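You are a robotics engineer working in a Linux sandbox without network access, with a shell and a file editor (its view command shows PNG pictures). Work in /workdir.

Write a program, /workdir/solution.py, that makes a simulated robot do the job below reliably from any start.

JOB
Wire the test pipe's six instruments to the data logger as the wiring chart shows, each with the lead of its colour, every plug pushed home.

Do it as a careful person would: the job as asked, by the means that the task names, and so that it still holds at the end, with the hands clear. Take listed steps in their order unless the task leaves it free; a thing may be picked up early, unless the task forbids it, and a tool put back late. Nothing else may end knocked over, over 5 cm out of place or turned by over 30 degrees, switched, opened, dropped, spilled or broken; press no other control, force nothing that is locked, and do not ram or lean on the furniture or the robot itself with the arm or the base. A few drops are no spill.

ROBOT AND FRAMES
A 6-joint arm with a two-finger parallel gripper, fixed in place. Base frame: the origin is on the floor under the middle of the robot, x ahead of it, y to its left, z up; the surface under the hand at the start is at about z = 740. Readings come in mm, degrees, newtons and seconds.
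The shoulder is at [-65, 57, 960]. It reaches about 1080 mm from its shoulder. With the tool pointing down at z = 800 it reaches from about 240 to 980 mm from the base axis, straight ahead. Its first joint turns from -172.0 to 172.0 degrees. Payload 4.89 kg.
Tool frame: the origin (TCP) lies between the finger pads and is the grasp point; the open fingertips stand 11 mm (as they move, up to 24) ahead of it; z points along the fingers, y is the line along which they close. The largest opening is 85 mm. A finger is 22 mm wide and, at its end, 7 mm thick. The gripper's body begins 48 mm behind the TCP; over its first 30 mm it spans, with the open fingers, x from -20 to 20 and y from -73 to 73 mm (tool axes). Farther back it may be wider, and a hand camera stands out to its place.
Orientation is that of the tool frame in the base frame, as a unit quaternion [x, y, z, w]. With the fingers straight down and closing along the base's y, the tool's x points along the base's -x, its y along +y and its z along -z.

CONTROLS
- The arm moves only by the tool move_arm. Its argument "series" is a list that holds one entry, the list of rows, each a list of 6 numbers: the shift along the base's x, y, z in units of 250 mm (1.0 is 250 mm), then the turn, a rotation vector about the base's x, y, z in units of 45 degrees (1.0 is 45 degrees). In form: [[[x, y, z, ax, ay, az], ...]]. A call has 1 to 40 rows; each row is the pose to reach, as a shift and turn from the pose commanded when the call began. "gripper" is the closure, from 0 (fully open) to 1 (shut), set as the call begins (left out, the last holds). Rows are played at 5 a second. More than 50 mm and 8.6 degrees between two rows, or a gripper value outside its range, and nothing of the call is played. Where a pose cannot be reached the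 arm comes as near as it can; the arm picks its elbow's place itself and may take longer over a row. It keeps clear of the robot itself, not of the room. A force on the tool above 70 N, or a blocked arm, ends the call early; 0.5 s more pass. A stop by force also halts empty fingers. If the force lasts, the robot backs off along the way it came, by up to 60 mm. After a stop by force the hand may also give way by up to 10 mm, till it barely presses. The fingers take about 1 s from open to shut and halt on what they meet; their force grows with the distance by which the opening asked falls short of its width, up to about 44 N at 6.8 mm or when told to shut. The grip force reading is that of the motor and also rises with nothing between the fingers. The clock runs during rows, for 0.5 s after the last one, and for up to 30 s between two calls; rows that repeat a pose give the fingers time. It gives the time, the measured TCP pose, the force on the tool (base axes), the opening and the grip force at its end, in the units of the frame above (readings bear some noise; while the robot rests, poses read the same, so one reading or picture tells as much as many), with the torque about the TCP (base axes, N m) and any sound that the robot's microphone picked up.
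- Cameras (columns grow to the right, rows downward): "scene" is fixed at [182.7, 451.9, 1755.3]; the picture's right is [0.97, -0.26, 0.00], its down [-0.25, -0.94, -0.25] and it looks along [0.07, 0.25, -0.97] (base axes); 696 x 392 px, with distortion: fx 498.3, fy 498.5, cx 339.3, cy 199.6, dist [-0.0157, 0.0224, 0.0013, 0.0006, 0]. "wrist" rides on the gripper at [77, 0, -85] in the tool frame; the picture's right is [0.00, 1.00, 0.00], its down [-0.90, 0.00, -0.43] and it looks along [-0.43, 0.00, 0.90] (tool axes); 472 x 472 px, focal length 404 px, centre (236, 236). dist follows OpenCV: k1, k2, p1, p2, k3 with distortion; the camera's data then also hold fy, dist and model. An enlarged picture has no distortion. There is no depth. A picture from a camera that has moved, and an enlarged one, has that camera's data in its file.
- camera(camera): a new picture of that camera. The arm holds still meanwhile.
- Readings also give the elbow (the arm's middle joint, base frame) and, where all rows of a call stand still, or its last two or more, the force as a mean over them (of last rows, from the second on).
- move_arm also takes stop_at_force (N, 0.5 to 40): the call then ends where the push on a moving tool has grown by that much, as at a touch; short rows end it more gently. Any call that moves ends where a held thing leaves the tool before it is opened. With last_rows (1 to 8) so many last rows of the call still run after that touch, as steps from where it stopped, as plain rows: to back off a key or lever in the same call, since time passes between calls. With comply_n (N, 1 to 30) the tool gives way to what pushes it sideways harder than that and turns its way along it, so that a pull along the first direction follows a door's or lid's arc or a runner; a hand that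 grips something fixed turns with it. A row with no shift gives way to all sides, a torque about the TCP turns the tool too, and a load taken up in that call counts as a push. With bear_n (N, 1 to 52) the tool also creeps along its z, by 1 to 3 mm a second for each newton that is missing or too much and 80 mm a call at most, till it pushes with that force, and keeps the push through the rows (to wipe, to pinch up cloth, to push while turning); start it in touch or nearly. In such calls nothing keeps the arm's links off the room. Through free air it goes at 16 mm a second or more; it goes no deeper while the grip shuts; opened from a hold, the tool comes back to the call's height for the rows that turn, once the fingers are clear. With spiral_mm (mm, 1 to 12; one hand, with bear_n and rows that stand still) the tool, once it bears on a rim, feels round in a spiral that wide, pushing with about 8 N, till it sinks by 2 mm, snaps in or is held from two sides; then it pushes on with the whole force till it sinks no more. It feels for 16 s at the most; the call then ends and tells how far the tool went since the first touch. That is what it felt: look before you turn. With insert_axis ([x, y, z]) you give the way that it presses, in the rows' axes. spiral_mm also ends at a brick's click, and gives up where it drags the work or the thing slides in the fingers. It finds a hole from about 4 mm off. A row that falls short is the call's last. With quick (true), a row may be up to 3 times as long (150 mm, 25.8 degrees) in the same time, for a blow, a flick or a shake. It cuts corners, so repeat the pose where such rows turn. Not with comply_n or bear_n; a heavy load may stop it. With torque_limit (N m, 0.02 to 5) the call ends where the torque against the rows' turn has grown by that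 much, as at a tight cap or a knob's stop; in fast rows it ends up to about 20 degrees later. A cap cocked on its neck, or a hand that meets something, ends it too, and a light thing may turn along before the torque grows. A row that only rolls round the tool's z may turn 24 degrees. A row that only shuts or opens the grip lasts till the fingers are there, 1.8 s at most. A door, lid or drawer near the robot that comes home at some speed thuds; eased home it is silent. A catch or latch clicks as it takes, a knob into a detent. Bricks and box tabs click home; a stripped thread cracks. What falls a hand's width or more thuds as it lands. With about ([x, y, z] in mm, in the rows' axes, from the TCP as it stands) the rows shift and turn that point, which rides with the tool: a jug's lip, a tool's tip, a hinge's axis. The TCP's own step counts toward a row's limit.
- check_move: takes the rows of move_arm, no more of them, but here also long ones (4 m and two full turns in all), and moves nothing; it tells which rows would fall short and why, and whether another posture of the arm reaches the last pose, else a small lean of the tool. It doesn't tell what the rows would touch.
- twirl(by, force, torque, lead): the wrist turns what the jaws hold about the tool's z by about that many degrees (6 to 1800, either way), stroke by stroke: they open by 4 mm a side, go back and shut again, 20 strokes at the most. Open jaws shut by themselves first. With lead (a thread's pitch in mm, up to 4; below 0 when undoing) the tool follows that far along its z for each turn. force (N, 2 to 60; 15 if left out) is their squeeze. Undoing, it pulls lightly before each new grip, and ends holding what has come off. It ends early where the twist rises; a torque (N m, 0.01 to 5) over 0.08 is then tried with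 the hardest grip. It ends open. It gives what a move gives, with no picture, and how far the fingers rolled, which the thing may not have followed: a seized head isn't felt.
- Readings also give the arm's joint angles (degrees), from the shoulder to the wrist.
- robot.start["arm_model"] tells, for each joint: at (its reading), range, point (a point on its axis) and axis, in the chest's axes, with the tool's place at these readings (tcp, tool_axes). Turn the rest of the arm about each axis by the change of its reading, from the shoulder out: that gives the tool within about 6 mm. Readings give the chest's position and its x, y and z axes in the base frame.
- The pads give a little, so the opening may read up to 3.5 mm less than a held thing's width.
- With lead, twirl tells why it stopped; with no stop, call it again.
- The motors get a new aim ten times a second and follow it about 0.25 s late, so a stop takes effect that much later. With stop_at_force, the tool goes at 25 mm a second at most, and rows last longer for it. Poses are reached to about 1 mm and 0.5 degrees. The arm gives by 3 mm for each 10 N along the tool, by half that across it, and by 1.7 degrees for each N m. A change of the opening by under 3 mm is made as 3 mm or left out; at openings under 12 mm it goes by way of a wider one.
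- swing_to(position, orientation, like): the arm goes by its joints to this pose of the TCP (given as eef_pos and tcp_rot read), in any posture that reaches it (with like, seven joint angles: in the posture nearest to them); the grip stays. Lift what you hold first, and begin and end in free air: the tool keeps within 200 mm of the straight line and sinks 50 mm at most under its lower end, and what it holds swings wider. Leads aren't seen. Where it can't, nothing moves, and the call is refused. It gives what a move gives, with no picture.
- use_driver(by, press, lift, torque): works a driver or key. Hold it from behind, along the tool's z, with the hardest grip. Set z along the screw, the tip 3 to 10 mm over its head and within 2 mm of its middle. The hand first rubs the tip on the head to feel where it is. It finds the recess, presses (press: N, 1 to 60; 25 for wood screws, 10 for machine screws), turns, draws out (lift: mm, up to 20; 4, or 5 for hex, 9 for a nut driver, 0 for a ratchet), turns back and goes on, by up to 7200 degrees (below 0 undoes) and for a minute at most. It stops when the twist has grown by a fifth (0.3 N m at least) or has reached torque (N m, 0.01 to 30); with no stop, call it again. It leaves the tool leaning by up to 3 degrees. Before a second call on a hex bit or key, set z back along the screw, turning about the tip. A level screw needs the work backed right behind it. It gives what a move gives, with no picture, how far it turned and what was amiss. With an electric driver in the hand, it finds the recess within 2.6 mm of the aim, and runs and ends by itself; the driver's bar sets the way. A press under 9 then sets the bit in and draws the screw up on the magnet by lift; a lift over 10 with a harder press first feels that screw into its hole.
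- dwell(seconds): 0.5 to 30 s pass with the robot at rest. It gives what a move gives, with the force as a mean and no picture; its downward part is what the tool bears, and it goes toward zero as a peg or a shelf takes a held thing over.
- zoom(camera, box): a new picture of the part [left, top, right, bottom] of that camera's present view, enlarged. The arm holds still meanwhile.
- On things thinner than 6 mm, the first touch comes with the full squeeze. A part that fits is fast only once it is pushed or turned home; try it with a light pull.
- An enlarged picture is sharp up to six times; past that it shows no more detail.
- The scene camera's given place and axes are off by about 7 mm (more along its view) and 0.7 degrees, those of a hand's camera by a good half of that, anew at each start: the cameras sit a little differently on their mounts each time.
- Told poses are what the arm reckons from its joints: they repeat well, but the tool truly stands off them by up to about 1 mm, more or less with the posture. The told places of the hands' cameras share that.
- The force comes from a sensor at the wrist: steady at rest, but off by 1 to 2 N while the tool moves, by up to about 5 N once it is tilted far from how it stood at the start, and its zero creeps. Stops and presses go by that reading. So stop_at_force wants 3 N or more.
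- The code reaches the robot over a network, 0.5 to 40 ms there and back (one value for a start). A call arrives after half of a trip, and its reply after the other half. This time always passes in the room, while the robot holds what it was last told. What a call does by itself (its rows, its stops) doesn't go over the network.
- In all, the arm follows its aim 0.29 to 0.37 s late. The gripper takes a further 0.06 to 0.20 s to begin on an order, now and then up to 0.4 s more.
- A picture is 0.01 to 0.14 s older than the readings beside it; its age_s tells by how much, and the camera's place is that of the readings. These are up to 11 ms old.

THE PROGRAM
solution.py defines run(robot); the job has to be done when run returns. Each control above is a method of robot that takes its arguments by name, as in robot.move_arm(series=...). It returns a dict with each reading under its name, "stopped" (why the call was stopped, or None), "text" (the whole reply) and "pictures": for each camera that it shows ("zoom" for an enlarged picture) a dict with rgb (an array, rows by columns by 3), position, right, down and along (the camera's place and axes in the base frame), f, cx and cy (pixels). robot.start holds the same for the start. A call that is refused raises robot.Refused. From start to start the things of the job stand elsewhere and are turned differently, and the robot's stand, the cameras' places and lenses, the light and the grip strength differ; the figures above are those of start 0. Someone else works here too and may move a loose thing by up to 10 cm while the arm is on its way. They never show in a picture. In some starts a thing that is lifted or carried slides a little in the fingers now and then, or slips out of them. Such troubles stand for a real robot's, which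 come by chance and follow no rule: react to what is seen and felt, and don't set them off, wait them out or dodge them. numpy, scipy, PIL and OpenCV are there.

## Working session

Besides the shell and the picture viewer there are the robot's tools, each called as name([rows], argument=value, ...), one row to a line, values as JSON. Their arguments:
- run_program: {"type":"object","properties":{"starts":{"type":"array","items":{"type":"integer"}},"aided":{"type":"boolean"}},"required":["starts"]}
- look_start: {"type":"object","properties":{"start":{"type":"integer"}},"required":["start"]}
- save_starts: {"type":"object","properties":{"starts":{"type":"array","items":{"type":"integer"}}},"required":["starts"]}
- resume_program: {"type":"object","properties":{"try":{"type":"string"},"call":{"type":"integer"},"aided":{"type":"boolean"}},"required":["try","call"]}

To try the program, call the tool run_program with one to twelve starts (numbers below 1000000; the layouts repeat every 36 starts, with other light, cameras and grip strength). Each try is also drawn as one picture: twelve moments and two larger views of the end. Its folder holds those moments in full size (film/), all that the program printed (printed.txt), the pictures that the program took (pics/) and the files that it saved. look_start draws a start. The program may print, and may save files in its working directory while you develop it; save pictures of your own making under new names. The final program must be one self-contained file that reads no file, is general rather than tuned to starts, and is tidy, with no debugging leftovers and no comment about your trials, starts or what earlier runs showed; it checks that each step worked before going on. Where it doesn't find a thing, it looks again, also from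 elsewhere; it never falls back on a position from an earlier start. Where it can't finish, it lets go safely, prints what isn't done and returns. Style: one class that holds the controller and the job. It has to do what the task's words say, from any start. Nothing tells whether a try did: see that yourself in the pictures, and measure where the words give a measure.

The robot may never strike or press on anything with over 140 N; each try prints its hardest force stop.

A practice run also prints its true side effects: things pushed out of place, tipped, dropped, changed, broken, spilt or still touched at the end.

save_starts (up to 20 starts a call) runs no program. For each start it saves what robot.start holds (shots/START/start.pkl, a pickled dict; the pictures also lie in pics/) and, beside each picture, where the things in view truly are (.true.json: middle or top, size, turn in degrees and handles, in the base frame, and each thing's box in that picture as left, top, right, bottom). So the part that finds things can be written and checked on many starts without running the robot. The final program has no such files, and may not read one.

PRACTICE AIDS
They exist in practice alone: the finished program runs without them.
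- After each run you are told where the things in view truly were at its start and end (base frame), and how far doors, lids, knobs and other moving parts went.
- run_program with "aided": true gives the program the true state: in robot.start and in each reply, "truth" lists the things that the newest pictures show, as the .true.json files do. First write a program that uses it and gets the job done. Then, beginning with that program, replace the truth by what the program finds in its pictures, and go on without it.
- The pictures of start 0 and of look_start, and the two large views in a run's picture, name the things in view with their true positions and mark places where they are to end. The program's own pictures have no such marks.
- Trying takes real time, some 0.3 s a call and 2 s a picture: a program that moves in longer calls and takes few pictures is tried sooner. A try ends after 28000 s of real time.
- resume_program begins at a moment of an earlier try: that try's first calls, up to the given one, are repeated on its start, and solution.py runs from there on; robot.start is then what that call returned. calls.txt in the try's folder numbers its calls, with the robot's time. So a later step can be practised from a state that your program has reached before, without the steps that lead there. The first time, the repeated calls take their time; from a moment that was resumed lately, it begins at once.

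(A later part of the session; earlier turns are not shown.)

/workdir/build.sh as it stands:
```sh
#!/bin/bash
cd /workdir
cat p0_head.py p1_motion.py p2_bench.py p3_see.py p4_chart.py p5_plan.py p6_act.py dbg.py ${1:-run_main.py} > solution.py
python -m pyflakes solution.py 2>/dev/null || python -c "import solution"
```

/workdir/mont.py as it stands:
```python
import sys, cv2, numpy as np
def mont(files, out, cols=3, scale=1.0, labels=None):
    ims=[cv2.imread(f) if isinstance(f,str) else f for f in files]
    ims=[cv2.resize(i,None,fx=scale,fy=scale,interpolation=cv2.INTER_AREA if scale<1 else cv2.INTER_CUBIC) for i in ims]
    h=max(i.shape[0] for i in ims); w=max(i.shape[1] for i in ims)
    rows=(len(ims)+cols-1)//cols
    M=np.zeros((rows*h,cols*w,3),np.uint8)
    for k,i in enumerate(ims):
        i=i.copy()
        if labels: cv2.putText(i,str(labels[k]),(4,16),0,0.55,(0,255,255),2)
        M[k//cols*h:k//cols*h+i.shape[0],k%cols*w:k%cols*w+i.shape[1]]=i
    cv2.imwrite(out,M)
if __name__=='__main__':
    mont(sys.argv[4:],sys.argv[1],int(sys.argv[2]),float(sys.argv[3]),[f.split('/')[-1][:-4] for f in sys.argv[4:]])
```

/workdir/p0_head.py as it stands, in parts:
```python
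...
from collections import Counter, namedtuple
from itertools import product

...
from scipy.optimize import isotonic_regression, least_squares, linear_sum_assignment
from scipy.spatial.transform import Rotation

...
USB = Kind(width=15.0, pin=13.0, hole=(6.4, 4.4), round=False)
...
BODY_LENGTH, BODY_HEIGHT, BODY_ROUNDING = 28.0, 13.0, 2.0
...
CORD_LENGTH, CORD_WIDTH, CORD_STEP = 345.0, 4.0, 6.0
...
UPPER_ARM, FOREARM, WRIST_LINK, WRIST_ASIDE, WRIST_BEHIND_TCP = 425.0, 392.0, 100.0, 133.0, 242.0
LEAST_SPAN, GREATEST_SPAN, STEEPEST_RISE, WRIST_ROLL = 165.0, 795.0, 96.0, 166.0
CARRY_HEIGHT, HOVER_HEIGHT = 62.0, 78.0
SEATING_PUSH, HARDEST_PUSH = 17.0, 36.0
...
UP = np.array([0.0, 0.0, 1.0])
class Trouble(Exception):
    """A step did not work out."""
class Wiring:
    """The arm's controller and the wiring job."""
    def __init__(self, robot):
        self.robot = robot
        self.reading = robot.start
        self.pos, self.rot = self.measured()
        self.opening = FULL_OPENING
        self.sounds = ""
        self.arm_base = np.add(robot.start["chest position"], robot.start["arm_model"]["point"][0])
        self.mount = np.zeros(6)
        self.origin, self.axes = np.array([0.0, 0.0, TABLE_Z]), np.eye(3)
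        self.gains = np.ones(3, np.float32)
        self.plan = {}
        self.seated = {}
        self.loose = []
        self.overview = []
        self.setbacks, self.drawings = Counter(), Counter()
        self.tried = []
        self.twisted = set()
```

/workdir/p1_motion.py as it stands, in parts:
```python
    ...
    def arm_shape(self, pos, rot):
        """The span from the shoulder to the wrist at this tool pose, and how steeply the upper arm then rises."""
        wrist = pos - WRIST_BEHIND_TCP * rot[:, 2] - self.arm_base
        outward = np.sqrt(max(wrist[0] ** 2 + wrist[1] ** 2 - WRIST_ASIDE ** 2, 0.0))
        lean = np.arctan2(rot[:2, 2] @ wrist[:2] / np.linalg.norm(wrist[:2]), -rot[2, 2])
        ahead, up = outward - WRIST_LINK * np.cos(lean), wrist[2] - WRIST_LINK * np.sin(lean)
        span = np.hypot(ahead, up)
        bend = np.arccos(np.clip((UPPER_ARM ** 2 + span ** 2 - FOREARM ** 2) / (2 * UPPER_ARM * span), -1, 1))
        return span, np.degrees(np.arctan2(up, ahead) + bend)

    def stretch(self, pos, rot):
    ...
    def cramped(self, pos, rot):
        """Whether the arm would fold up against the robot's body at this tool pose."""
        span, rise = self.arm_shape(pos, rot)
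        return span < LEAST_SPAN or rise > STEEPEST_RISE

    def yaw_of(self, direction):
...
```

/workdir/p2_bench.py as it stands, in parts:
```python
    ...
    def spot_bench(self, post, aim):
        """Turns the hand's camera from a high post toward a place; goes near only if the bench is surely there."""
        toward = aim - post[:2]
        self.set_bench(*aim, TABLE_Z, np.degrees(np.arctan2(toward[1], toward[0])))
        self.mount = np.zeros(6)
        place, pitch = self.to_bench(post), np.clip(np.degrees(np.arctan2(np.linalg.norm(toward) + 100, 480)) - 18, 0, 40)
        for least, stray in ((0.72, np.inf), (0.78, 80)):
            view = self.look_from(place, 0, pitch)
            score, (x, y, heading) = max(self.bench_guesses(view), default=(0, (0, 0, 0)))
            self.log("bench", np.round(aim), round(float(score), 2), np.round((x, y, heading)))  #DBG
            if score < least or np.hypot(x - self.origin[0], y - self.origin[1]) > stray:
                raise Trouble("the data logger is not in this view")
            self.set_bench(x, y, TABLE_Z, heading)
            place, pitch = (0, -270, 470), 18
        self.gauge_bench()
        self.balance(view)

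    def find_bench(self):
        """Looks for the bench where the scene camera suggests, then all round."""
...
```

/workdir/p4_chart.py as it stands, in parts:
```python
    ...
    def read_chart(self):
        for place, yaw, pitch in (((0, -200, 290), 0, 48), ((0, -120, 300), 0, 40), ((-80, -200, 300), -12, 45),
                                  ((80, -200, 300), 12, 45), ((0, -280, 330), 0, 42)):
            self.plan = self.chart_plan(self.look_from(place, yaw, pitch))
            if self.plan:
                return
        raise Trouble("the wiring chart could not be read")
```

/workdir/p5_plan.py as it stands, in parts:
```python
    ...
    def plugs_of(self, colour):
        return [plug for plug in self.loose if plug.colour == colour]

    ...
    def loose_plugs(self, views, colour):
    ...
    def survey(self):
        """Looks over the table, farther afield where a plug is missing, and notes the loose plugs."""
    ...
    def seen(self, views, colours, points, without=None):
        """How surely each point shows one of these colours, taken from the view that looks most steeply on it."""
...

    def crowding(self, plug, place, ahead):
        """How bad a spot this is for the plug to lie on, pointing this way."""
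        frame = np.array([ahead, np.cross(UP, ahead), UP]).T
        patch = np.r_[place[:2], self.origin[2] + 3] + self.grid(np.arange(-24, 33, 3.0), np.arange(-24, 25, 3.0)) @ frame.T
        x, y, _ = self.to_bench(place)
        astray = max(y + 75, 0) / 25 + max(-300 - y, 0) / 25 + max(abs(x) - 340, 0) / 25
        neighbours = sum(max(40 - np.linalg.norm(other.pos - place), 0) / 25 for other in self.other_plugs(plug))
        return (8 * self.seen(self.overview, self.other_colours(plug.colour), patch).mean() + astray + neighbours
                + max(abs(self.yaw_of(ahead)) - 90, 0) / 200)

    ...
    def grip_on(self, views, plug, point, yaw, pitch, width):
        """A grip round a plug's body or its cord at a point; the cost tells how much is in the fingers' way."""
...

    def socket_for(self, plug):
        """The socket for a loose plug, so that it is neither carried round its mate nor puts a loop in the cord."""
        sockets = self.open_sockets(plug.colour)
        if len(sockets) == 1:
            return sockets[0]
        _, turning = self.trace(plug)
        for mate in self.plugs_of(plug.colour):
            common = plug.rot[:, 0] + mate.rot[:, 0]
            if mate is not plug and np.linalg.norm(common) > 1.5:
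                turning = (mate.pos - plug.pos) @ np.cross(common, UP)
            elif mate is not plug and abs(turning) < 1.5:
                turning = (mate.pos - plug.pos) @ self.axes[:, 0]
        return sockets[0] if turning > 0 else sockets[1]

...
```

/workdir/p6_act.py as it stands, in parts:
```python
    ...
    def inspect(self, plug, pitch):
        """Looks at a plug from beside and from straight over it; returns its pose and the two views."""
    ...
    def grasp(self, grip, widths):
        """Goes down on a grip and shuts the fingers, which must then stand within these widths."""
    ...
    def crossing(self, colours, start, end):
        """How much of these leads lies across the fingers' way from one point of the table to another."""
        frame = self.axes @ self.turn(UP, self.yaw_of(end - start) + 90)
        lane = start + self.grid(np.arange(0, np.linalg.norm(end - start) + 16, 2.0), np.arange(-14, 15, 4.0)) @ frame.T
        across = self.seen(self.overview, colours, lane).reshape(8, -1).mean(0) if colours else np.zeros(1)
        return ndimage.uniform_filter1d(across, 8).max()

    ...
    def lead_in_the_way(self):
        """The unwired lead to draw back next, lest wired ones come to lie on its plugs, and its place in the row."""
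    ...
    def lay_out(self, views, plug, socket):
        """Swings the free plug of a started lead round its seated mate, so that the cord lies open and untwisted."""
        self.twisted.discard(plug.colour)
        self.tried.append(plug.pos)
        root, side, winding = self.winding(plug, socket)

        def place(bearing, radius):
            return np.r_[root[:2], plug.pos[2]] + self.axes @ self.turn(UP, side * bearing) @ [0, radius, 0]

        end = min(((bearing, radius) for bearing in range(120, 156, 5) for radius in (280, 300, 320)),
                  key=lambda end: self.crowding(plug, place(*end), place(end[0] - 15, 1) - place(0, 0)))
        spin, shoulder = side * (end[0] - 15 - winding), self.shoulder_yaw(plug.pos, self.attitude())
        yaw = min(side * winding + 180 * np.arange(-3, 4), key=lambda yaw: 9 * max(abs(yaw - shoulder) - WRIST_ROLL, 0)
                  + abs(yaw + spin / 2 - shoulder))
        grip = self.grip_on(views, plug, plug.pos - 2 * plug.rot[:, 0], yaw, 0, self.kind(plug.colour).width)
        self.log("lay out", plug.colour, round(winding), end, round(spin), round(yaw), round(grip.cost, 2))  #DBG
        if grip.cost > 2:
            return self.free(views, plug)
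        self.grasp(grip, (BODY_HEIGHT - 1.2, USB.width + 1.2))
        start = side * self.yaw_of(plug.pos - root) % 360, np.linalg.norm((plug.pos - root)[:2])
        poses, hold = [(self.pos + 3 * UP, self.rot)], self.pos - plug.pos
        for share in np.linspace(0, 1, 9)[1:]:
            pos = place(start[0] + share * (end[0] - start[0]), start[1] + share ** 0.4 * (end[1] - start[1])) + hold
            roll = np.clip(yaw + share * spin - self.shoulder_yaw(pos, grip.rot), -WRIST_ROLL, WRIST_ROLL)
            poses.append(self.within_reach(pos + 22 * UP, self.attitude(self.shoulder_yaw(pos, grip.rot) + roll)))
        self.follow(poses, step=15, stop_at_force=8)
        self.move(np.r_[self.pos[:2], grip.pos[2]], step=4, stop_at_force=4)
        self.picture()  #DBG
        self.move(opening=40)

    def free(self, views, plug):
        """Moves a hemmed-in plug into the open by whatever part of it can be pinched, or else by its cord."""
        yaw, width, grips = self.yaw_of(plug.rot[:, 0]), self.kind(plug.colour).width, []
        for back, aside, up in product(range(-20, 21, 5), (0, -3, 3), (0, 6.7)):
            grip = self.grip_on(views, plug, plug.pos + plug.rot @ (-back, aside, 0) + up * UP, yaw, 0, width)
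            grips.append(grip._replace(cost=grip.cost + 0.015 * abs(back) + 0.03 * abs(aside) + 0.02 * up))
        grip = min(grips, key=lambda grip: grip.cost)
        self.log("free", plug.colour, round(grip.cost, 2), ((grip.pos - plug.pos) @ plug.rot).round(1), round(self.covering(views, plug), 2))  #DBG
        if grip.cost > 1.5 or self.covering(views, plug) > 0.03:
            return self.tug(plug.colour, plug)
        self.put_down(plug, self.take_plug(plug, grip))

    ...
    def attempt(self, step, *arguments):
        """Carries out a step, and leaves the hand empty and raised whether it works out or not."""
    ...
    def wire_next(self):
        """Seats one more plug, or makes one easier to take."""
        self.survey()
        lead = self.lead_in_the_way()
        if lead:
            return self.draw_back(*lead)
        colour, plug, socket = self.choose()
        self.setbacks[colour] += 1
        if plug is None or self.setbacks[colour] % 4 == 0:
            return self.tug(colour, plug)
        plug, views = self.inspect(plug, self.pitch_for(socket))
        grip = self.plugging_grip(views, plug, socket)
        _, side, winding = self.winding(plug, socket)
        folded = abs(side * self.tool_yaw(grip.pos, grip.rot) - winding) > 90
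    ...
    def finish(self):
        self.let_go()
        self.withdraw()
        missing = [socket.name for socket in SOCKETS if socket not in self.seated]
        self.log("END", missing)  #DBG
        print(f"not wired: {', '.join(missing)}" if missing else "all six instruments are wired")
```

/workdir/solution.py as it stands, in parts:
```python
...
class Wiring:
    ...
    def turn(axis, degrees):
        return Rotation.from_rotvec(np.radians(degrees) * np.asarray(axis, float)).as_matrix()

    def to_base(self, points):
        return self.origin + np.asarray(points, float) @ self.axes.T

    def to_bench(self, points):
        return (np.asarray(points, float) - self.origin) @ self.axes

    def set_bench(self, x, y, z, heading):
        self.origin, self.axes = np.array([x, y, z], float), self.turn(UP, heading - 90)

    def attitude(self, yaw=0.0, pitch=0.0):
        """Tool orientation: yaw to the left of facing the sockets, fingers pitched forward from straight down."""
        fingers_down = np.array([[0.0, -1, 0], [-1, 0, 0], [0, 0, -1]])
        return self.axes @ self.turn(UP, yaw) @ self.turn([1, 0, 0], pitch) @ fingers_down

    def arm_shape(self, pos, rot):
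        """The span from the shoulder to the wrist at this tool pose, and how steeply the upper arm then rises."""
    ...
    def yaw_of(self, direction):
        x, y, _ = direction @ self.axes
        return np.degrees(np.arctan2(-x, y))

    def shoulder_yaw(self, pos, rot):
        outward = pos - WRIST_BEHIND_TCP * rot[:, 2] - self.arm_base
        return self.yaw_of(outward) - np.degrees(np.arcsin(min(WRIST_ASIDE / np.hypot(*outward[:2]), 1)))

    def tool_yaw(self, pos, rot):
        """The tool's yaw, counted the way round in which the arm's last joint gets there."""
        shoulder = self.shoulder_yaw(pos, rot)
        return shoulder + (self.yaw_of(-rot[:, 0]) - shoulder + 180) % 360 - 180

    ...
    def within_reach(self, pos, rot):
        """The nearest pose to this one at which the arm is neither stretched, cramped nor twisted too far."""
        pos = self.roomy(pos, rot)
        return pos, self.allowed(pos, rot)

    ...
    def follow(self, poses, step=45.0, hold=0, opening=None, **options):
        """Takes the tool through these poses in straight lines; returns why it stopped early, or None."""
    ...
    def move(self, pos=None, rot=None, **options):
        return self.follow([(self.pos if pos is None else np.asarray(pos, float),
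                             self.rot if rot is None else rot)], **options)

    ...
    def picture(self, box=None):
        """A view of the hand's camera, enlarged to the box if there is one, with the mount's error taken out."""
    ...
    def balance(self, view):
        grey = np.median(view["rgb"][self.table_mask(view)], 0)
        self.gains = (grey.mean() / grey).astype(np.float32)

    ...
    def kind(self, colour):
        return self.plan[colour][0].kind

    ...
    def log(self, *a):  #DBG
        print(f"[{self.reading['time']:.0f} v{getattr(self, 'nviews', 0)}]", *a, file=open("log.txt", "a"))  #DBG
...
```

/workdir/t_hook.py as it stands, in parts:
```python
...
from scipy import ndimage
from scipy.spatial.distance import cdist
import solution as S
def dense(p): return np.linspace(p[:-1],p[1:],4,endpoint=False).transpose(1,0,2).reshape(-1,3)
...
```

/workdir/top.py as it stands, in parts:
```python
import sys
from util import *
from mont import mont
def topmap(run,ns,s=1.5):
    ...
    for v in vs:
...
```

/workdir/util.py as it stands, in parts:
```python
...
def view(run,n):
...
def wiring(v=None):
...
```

View /workdir/tmp/a.png

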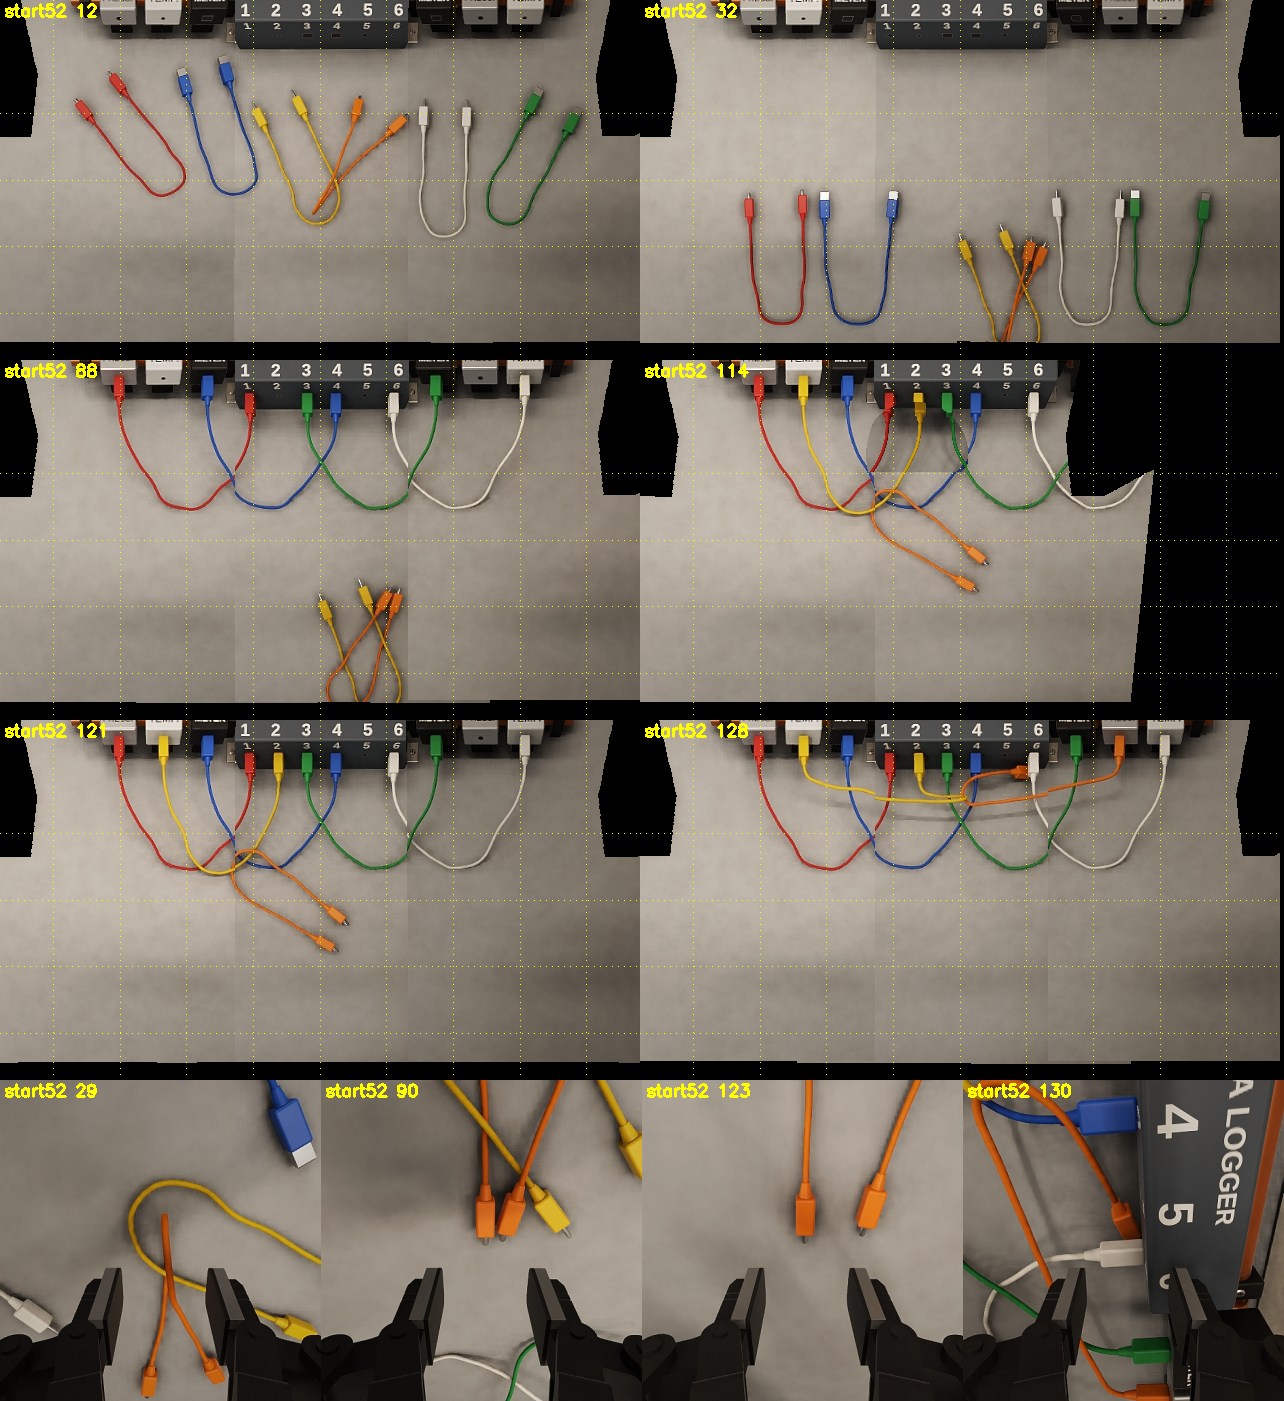

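```bash
cd /workdir && python t_hook.py | awk '/^==/{h=$0;next}{if(h){print h;h=""};print}' | cut -c1-170; python - <<'E'
import sys; sys.path.insert(0,'.')
from top import *
ims=[];lab=[]
for run,n,x0 in (('031_start42',12,-20),('031_start52',12,-20),('031_start55',12,-100),('024_start56',12,-100),('031_start62',12,-100),('031_start27',12,-20),('031_start27',12,270),('031_start66',12,-150),('031_start66',12,100),('031_start61',12,150),('031_start55',12,150),('031_start34',12,50)):
    im=topmap('runs/'+run,(n-2,n-1,n),1.0)
    c=480+x0; ims.append(im[70:400,c-160:c+160].copy()); lab.append(run[9:]+f' x{x0}')
mont(ims,'tmp/a.png',4,1.0,lab)
E
```

```text
== 6 12
    yellow [ -18. -139.] [(73.5, 'o', -0.8), (102.0, 'o', 1.0)]
    yellow [ -77. -139.] [(280.5, 'o', 1.0), (304.5, 'o', -0.8)]
    orange [103. -60.] [(207.0, 'y', -0.6), (238.5, 'y', 1.0)]
    orange [ 40. -55.] [(148.5, 'y', 1.0), (175.5, 'y', -0.6)]
== 16 12
    yellow [ -92. -107.] [(264.0, 'o', 1.0), (274.5, 'o', -1.0)]
    yellow [-33. -89.] [(115.5, 'o', -1.0), (126.0, 'o', 1.0)]
== 19 12
    yellow [-85. -53.] [(102.0, 'b', -0.7), (229.5, 'b', 1.0)]
    yellow [-31. -89.] [(159.0, 'b', 1.0), (285.0, 'b', -0.6)]
    blue [-146.  -75.] [(70.5, 'y', 1.0), (151.5, 'y', -0.8)]
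    blue [-207.  -87.] [(237.0, 'y', -1.0), (316.5, 'y', 1.0)]
== 20 12
    yellow [ -87. -127.] [(247.5, 'o', -1.0), (309.0, 'o', 1.0)]
    yellow [ -29. -118.] [(78.0, 'o', 1.0), (141.0, 'o', -1.0)]
    orange [ 100. -105.] [(189.0, 'y', 1.0), (264.0, 'y', -0.8)]
    orange [ 42. -81.] [(124.5, 'y', -0.9), (199.5, 'y', 1.0)]
== 26 12
    yellow [ -66. -112.] [(75.0, 'b', 1.0), (165.0, 'b', -0.5)]
    yellow [ -11. -146.] [(220.5, 'b', -0.4), (313.5, 'b', 1.0)]
    blue [-188. -115.] [(147.0, 'y', 0.8), (289.5, 'y', -0.8)]
    blue [-127.  -83.] [(96.0, 'y', -1.0), (234.0, 'y', 0.9)]
== 27 12
    yellow [ -16. -128.] [(91.5, 'o', -0.7), (124.5, 'b', 1.0), (183.0, 'b', -0.5)]
    yellow [  47. -145.] [(205.5, 'b', -0.7), (262.5, 'b', 1.0), (298.5, 'o', -1.0)]
    blue [-133. -163.] [(243.0, 'y', 1.0), (295.5, 'y', -0.8)]
    blue [ -72. -159.] [(90.0, 'y', -0.7), (144.0, 'y', 1.0)]
    green [369. -66.] [(195.0, 'w', -0.8), (309.0, 'w', 0.7)]
    green [308. -49.] [(78.0, 'w', 0.7), (193.5, 'w', -0.8)]
    white [265. -47.] [(79.5, 'g', -0.3), (195.0, 'g', 1.0)]
    white [209. -79.] [(193.5, 'g', 1.0), (306.0, 'g', -0.3)]
== 30 12
    orange [  97. -125.] [(73.5, 'w', 1.0), (171.0, 'w', -0.8)]
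    orange [  38. -131.] [(214.5, 'w', -0.6), (315.0, 'w', 1.0)]
    white [ 216. -179.] [(154.5, 'o', 1.0), (295.5, 'o', -0.8)]
    white [ 160. -122.] [(91.5, 'o', -0.9), (231.0, 'o', 1.0)]
```

View /workdir/tmp/a.png

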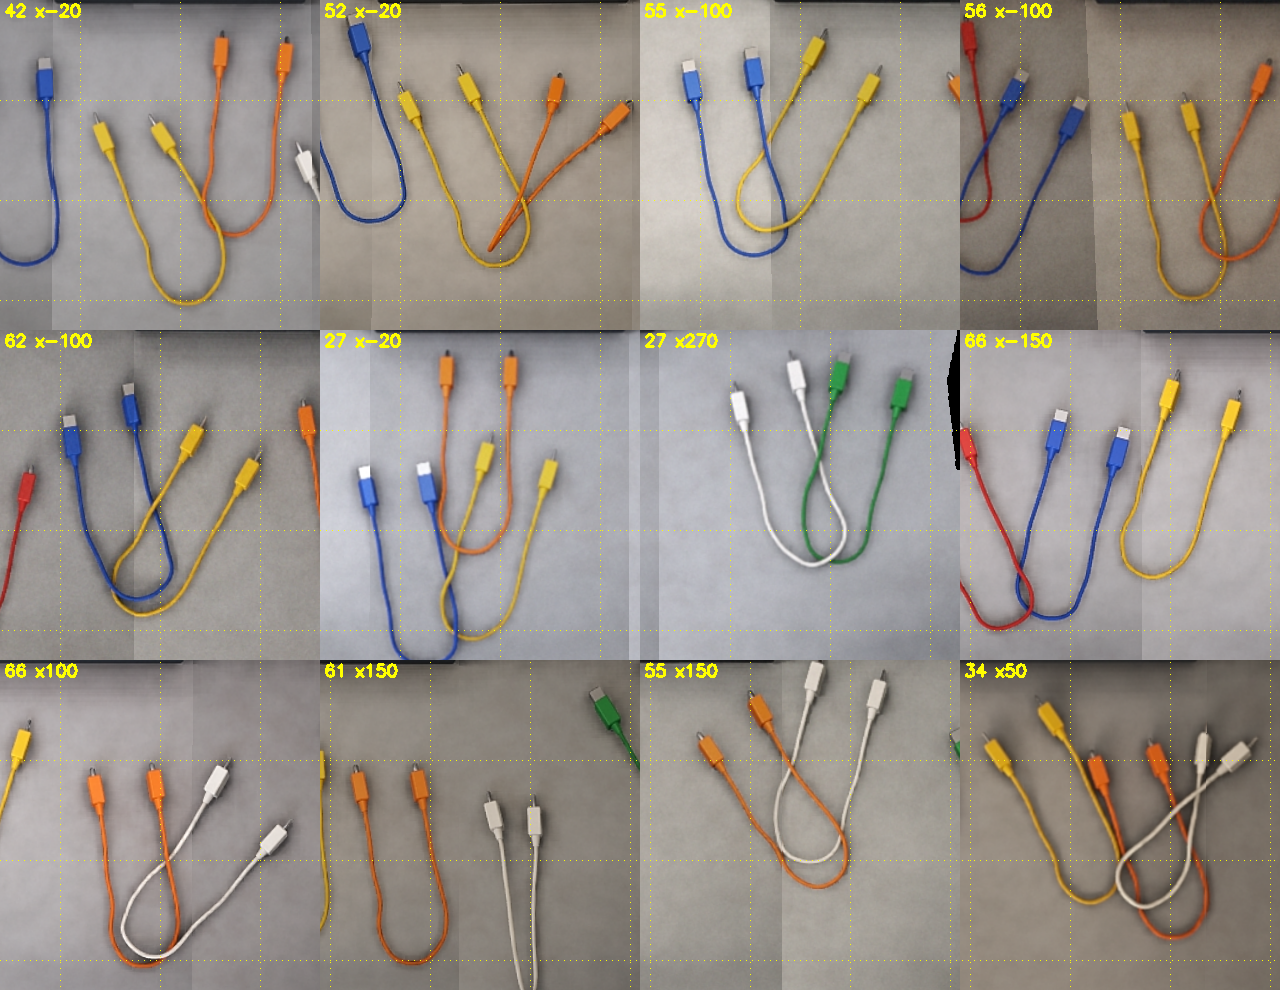

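```bash
cd /workdir && python - <<'E'
s=open('p0_head.py').read()
s=s.replace("from itertools import product","from itertools import permutations, product")
s=s.replace("from scipy.spatial.transform","from scipy.spatial.distance import cdist\nfrom scipy.spatial.transform")
open('p0_head.py','w').write(s)
s=open('p5_plan.py').read()
s=s.replace('''    def crowding(self, plug, place, ahead):
''','''    def hook(self):
        """Where two loose leads cross once over and once under: the plug whose cord is on top at the first crossing,
        the other lead's colour and the second crossing. None if no leads are hooked like that."""
        paths = {colour: [np.concatenate(np.linspace(path[:-1], path[1:], 4, endpoint=False, axis=1))
                          for path, _ in map(self.trace, self.plugs_of(colour))]
                 for colour in self.plan if len(self.plugs_of(colour)) == 2}
        options = []
        for upper, lower in permutations(paths, 2):
            for path in paths[lower] if self.unhookings[frozenset((upper, lower))] < 2 else []:
                meets = [cdist(path[:, :2], other[:, :2]) < CORD_WIDTH / 2 for other in paths[upper]]
                spots = [spot for spot, in ndimage.find_objects(ndimage.label(np.hstack(meets).any(1))[0])]
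                over = self.seen(self.overview, (upper,), path) - self.seen(self.overview, (lower,), path)
                if len(spots) > 1 and over[spots[0]].mean() > 0.2 and over[spots[1]].mean() < -0.2:
                    for plug, meet in zip(self.plugs_of(upper), meets):
                        options += [(spots[0].start + along, len(options), plug, lower, path[spots[1]].mean(0))
                                    for along in np.flatnonzero(meet[spots[0]].any(0))[:1]]
        return min(options)[2:] if options else None

    def crowding(self, plug, place, ahead):
''')
open('p5_plan.py','w').write(s)
s=open('p0_head.py').read()
s=s.replace("self.setbacks, self.drawings = Counter(), Counter()","self.setbacks, self.drawings, self.unhookings = Counter(), Counter(), Counter()")
open('p0_head.py','w').write(s)
s=open('p6_act.py').read()
a=s.index("        self.grasp(grip, (BODY_HEIGHT - 1.2, USB.width + 1.2))\n        start = side"); b=s.index("    def free(self")
s=s[:a]+'''        angle = side * (end[0] - side * self.yaw_of(plug.pos - root) % 360)
        self.swing(plug, grip, root, (angle, end[1]), (yaw, spin), 22)

    def unhook(self, plug, other, pivot):
        """Lifts a plug across the lead that its own is hooked into, and lays it between that lead's plugs."""
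        self.unhookings[frozenset((plug.colour, other))] += 1
        plug, views = self.inspect(plug, 0)
        mouth = (np.mean([end.pos for end in self.plugs_of(other)], 0) - pivot) * [1, 1, 0]
        ahead, length = mouth / np.linalg.norm(mouth), np.linalg.norm((plug.pos - pivot)[:2])
        radius = min(length + np.arange(-45, 16, 15), key=lambda radius: self.crowding(plug, pivot + radius * ahead, ahead)
                     + abs(radius - length) / 150)
        yaw = self.yaw_of(plug.rot[:, 0])
        angle, spin = ((self.yaw_of(ahead) - start + 180) % 360 - 180 for start in (self.yaw_of(plug.pos - pivot), yaw))
        grip = self.pinch(views, plug)
        self.log("unhook", plug.colour, other, self.to_bench(pivot).round(), round(angle), round(length), round(radius), round(spin), round(grip.cost, 2))  #DBG
        if grip.cost > 1.5:
            raise Trouble(f"the {plug.colour} plug can't be lifted across the {other} lead")
        self.swing(plug, grip, pivot, (angle, radius), (self.tool_yaw(grip.pos, grip.rot), spin), CARRY_HEIGHT)

    def swing(self, plug, grip, pivot, end, yaws, height):
        """Takes a plug, carries it at a height round a pivot by an angle to a radius, and lays it down there.

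        The yaws are the one that the tool starts with and how far it turns on the way.
        """
        self.grasp(grip, (BODY_HEIGHT - 1.2, USB.width + 1.2))
        arm = (plug.pos - pivot) * [1, 1, 0]
        growth, poses = end[1] / np.linalg.norm(arm) - 1, []
        for share in np.linspace(0, 1, 9):
            pos = self.pos - arm + self.turn(UP, share * end[0]) @ arm * (1 + share ** 0.4 * growth)
            shoulder = self.shoulder_yaw(pos, grip.rot)
            yaw = np.clip(yaws[0] + share * yaws[1], shoulder - WRIST_ROLL, shoulder + WRIST_ROLL)
            poses.append(self.within_reach(pos + height * UP, self.attitude(yaw)))
        self.follow(poses, step=15, stop_at_force=8)
        self.picture()  #DBG
        self.move(np.r_[self.pos[:2], grip.pos[2]], step=4, stop_at_force=4)
        self.picture()  #DBG
        self.move(opening=self.reading["grip_width"] + 10)

'''+s[b:]
a=s.index("        yaw, width, grips = self.yaw_of(plug.rot[:, 0]), self.kind(plug.colour).width, []"); b=s.index('        self.log("free"')
s=s[:a]+"        grip = self.pinch(views, plug)\n"+s[b:]
s=s.replace('''        lead = self.lead_in_the_way()
        if lead:
''','''        hook = self.hook()
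        if hook:
            return self.unhook(*hook)
        lead = self.lead_in_the_way()
        if lead:
''')
open('p6_act.py','w').write(s)
s=open('p5_plan.py').read()
s=s.replace('''    def socket_for(self, plug):
''','''    def pinch(self, views, plug):
        """The best grip that will do to move a plug, if need be a shallow one or one on an end of its body."""
        yaw, width, grips = self.yaw_of(plug.rot[:, 0]), self.kind(plug.colour).width, []
        for back, aside, up in product(range(-20, 21, 5), (0, -3, 3), (0, 6.7)):
            grip = self.grip_on(views, plug, plug.pos + plug.rot @ (-back, aside, 0) + up * UP, yaw, 0, width)
            grips.append(grip._replace(cost=grip.cost + 0.015 * abs(back) + 0.03 * abs(aside) + 0.04 * up))
        return min(grips, key=lambda grip: grip.cost)

    def socket_for(self, plug):
''')
open('p5_plan.py','w').write(s)
E
./build.sh; cat > t_hook2.py <<'E'
import os,re,sys,glob
from util import *
import solution as S
for d in sorted(glob.glob('runs/031_*')+glob.glob('runs/024_*')+glob.glob('runs/020_*')+glob.glob('runs/015_*')):
    if not os.path.exists(d+'/views/012.pkl'): continue
    m=re.search(r'v(\d+)\] (places|options)',open(d+'/log.txt').read())
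    n=int(m[1]); n=12 if n in (12,16) else 16 if n==20 else n
    vs=[view(d,j) for j in (n-2,n-1,n)]; w=wiring(vs[-1]); w.overview=vs; w.seated={}
    if 'state' not in vs[-1]: w.balance(vs[1])
    w.loose=[p for c in w.plan for p in w.loose_plugs(vs,c)]
    h=w.hook(); k=int(d.split('start')[1])
    if h or k%36 in (6,16,19,20,26,27,30): print(d[5:],k%36,len(w.loose),h and (h[0].colour,w.to_bench(h[0].pos)[:2].round(),h[1],w.to_bench(h[2])[:2].round()))
E
python t_hook2.py
cat > run_probe.py <<'E'


def run(robot):
    import re
    w = Wiring(robot)
    for j1 in (80, 90, 95, 100, 105, 110, 115, 120, 130, -60, -90):
        out = []
        for height, pitch in ((470, 30), (368, -15), (140, 0), (30, 0)):
            poses = []
            for d in range(620, 199, -11):
                bearing = j1 + np.degrees(np.arcsin(133 / d))
                w.set_bench(w.arm_base[0], w.arm_base[1], 740, bearing)
                rot = w.attitude(0, pitch)
                poses.append((w.to_base((0, d + 242 * np.sin(np.radians(pitch)), height)), rot))
            rows = [[*((p - w.pos) / 250).tolist(), *(Rotation.from_matrix(r @ w.rot.T).as_rotvec(degrees=True) / 45).tolist()] for p, r in poses]
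            try:
                r = robot.check_move(series=[rows])
            except robot.Refused as e:
                out.append("refused"); continue
            m = re.findall(r"row (\d+): ([^;)]*)", r["text"])
            out.append(f"row{m[0][0]}:{np.round(w.arm_shape(*poses[int(m[0][0]) - 1]))}" if m else "ok")
        print(j1, out)
E
./build.sh run_probe.py
```

```text
015_start16 16 12 ('orange', array([ 53., -93.]), 'yellow', array([  22., -204.]))
015_start19 19 12 ('blue', array([-146.,  -75.]), 'yellow', array([-114., -225.]))
015_start20 20 12 ('yellow', array([ -29., -118.]), 'orange', array([   6., -257.]))
015_start27 27 12 ('green', array([308., -48.]), 'white', array([ 297., -228.]))
020_start26 26 12 ('yellow', array([ -66., -112.]), 'blue', array([-145., -260.]))
020_start30 30 12 ('orange', array([  97., -125.]), 'white', array([ 107., -294.]))
024_start27 27 12 ('green', array([308., -49.]), 'white', array([ 296., -229.]))
024_start56 20 12 ('yellow', array([ -30., -118.]), 'orange', array([   5., -258.]))
031_start27 27 12 ('green', array([308., -49.]), 'white', array([ 298., -229.]))
031_start42 6 12 ('orange', array([ 40., -55.]), 'yellow', array([  37., -230.]))
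031_start52 16 12 ('orange', array([ 55., -93.]), 'yellow', array([  24., -205.]))
031_start55 19 12 ('blue', array([-147.,  -74.]), 'yellow', array([-116., -225.]))
031_start62 26 12 ('yellow', array([ -68., -110.]), 'blue', array([-146., -258.]))
031_start63 27 12 ('yellow', array([ -15., -129.]), 'blue', array([ -44., -303.]))
031_start66 30 12 ('orange', array([  95., -126.]), 'white', array([ 105., -294.]))
```

run_program(starts=[91])

```text
start 91: the program ran to its end; ended at 1 s after 44 calls; force stops 0; side effects: none; picture: runs/032_start91/film.png
truly, at the start (base frame, mm): red lead middle [54.0, 789.0, 743.0]; red plug middle [97.0, 892.0, 746.0], turned -40.0 degrees; red plug middle [147.0, 851.0, 746.0], turned -40.0 degrees; yellow lead middle [210.0, 661.0, 744.0]; yellow plug middle [307.0, 723.0, 746.0], turned -72.0 degrees; yellow plug middle [320.0, 659.0, 746.0], turned -73.0 degrees; blue lead middle [163.0, 679.0, 744.0]; blue plug middle [196.0, 787.0, 746.0], turned -34.0 degrees; blue plug middle [248.0, 752.0, 747.0], turned -36.0 degrees; green lead middle [560.0, 298.0, 743.0]; green plug middle [561.0, 411.0, 746.0], turned -17.0 degrees; green plug middle [623.0, 392.0, 746.0], turned -17.0 degrees; orange lead middle [392.0, 485.0, 744.0]; orange plug middle [382.0, 592.0, 746.0], turned -11.0 degrees; orange plug middle [445.0, 586.0, 747.0], turned -16.0 degrees; white lead middle [430.0, 489.0, 743.0]
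truly, at the end (base frame, mm): red lead middle [54.0, 789.0, 743.0]; red plug middle [97.0, 892.0, 746.0], turned -40.0 degrees; red plug middle [147.0, 851.0, 746.0], turned -40.0 degrees; yellow lead middle [210.0, 661.0, 744.0]; yellow plug middle [307.0, 723.0, 746.0], turned -72.0 degrees; yellow plug middle [320.0, 659.0, 746.0], turned -73.0 degrees; blue lead middle [163.0, 679.0, 744.0]; blue plug middle [196.0, 787.0, 746.0], turned -34.0 degrees; blue plug middle [248.0, 752.0, 747.0], turned -36.0 degrees; green lead middle [560.0, 298.0, 743.0]; green plug middle [561.0, 411.0, 746.0], turned -17.0 degrees; green plug middle [623.0, 392.0, 746.0], turned -17.0 degrees; orange lead middle [392.0, 485.0, 744.0]; orange plug middle [382.0, 592.0, 746.0], turned -11.0 degrees; orange plug middle [445.0, 586.0, 747.0], turned -16.0 degrees; white lead middle [430.0, 489.0, 743.0]
80 ['row21:[502. 104.]', 'row20:[501. 104.]', 'row28:[253. 105.]', 'row33:[142.  88.]']
90 ['row19:[516. 101.]', 'row18:[515. 100.]', 'row26:[272. 101.]', 'row33:[142.  88.]']
95 ['row18:[523.  99.]', 'row17:[522.  99.]', 'row25:[281.  99.]', 'row33:[142.  88.]']
100 ['row17:[530.  97.]', 'row16:[530.  97.]', 'row24:[291.  97.]', 'row33:[142.  88.]']
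105 ['row15:[545.  94.]', 'row15:[537.  96.]', 'row23:[301.  95.]', 'row33:[142.  88.]']
110 ['row14:[553.  93.]', 'row13:[552.  93.]', 'row22:[311.  93.]', 'row33:[142.  88.]']
115 ['row13:[561.  91.]', 'row12:[560.  91.]', 'row21:[321.  92.]', 'row33:[142.  88.]']
120 ['row12:[568.  90.]', 'row11:[568.  89.]', 'row19:[341.  89.]', 'row33:[142.  88.]']
130 ['row1:[661.  73.]', 'row1:[652.  74.]', 'row1:[531.  65.]', 'row1:[508.  55.]']
-60 ['row1:[661.  73.]', 'row1:[652.  74.]', 'row1:[531.  65.]', 'row1:[508.  55.]']
-90 ['row1:[661.  73.]', 'row1:[652.  74.]', 'row1:[531.  65.]', 'row1:[508.  55.]']
```

```bash
cd /workdir && python - <<'E'
s=open('p0_head.py').read()
s=s.replace("LEAST_SPAN, GREATEST_SPAN, STEEPEST_RISE, WRIST_ROLL = 165.0, 795.0, 96.0, 166.0\n","LEAST_SPAN, GREATEST_SPAN, WRIST_ROLL = 165.0, 795.0, 166.0\nSTEEPEST_RISE = (60, 140), (105, 73)\n")
open('p0_head.py','w').write(s)
s=open('p1_motion.py').read()
s=s.replace('''"""The span from the shoulder to the wrist at this tool pose, and how steeply the upper arm then rises."""''','''"""At this tool pose: the span from shoulder to wrist, the upper arm's rise and the first joint's angle."""''')
s=s.replace('''        return span, np.degrees(np.arctan2(up, ahead) + bend)
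''','''        swivel = np.arctan2(wrist[1], wrist[0]) - np.arctan2(WRIST_ASIDE, outward)
        return span, np.degrees(np.arctan2(up, ahead) + bend), np.degrees(swivel)
''')
s=s.replace('''        span, rise = self.arm_shape(pos, rot)
        return span < LEAST_SPAN or rise > STEEPEST_RISE
''','''        span, rise, swivel = self.arm_shape(pos, rot)
        return span < LEAST_SPAN or rise > np.interp(swivel, *STEEPEST_RISE)
''')
open('p1_motion.py','w').write(s)
s=open('p2_bench.py').read()
old="""        place, pitch = self.to_bench(post), np.clip(np.degrees(np.arctan2(np.linalg.norm(toward) + 100, 480)) - 18, 0, 40)
"""
assert old in s
s=s.replace(old,"""        place = self.to_bench(post) + (0, 100, 0)
        pitch = np.clip(np.degrees(np.arctan2(np.linalg.norm(toward), 480)) - 18, 0, 40)
""")
open('p2_bench.py','w').write(s)
E
cat > run_first.py <<'E'


def run(robot):
    w = Wiring(robot)
    w.find_bench()
    w.read_chart()
    for _ in range(3):
        w.survey()
        hook = w.hook()
        if not hook:
            break
        w.attempt(w.unhook, *hook)
    w.finish()
E
./build.sh run_first.py
```

```text
(no output)
```

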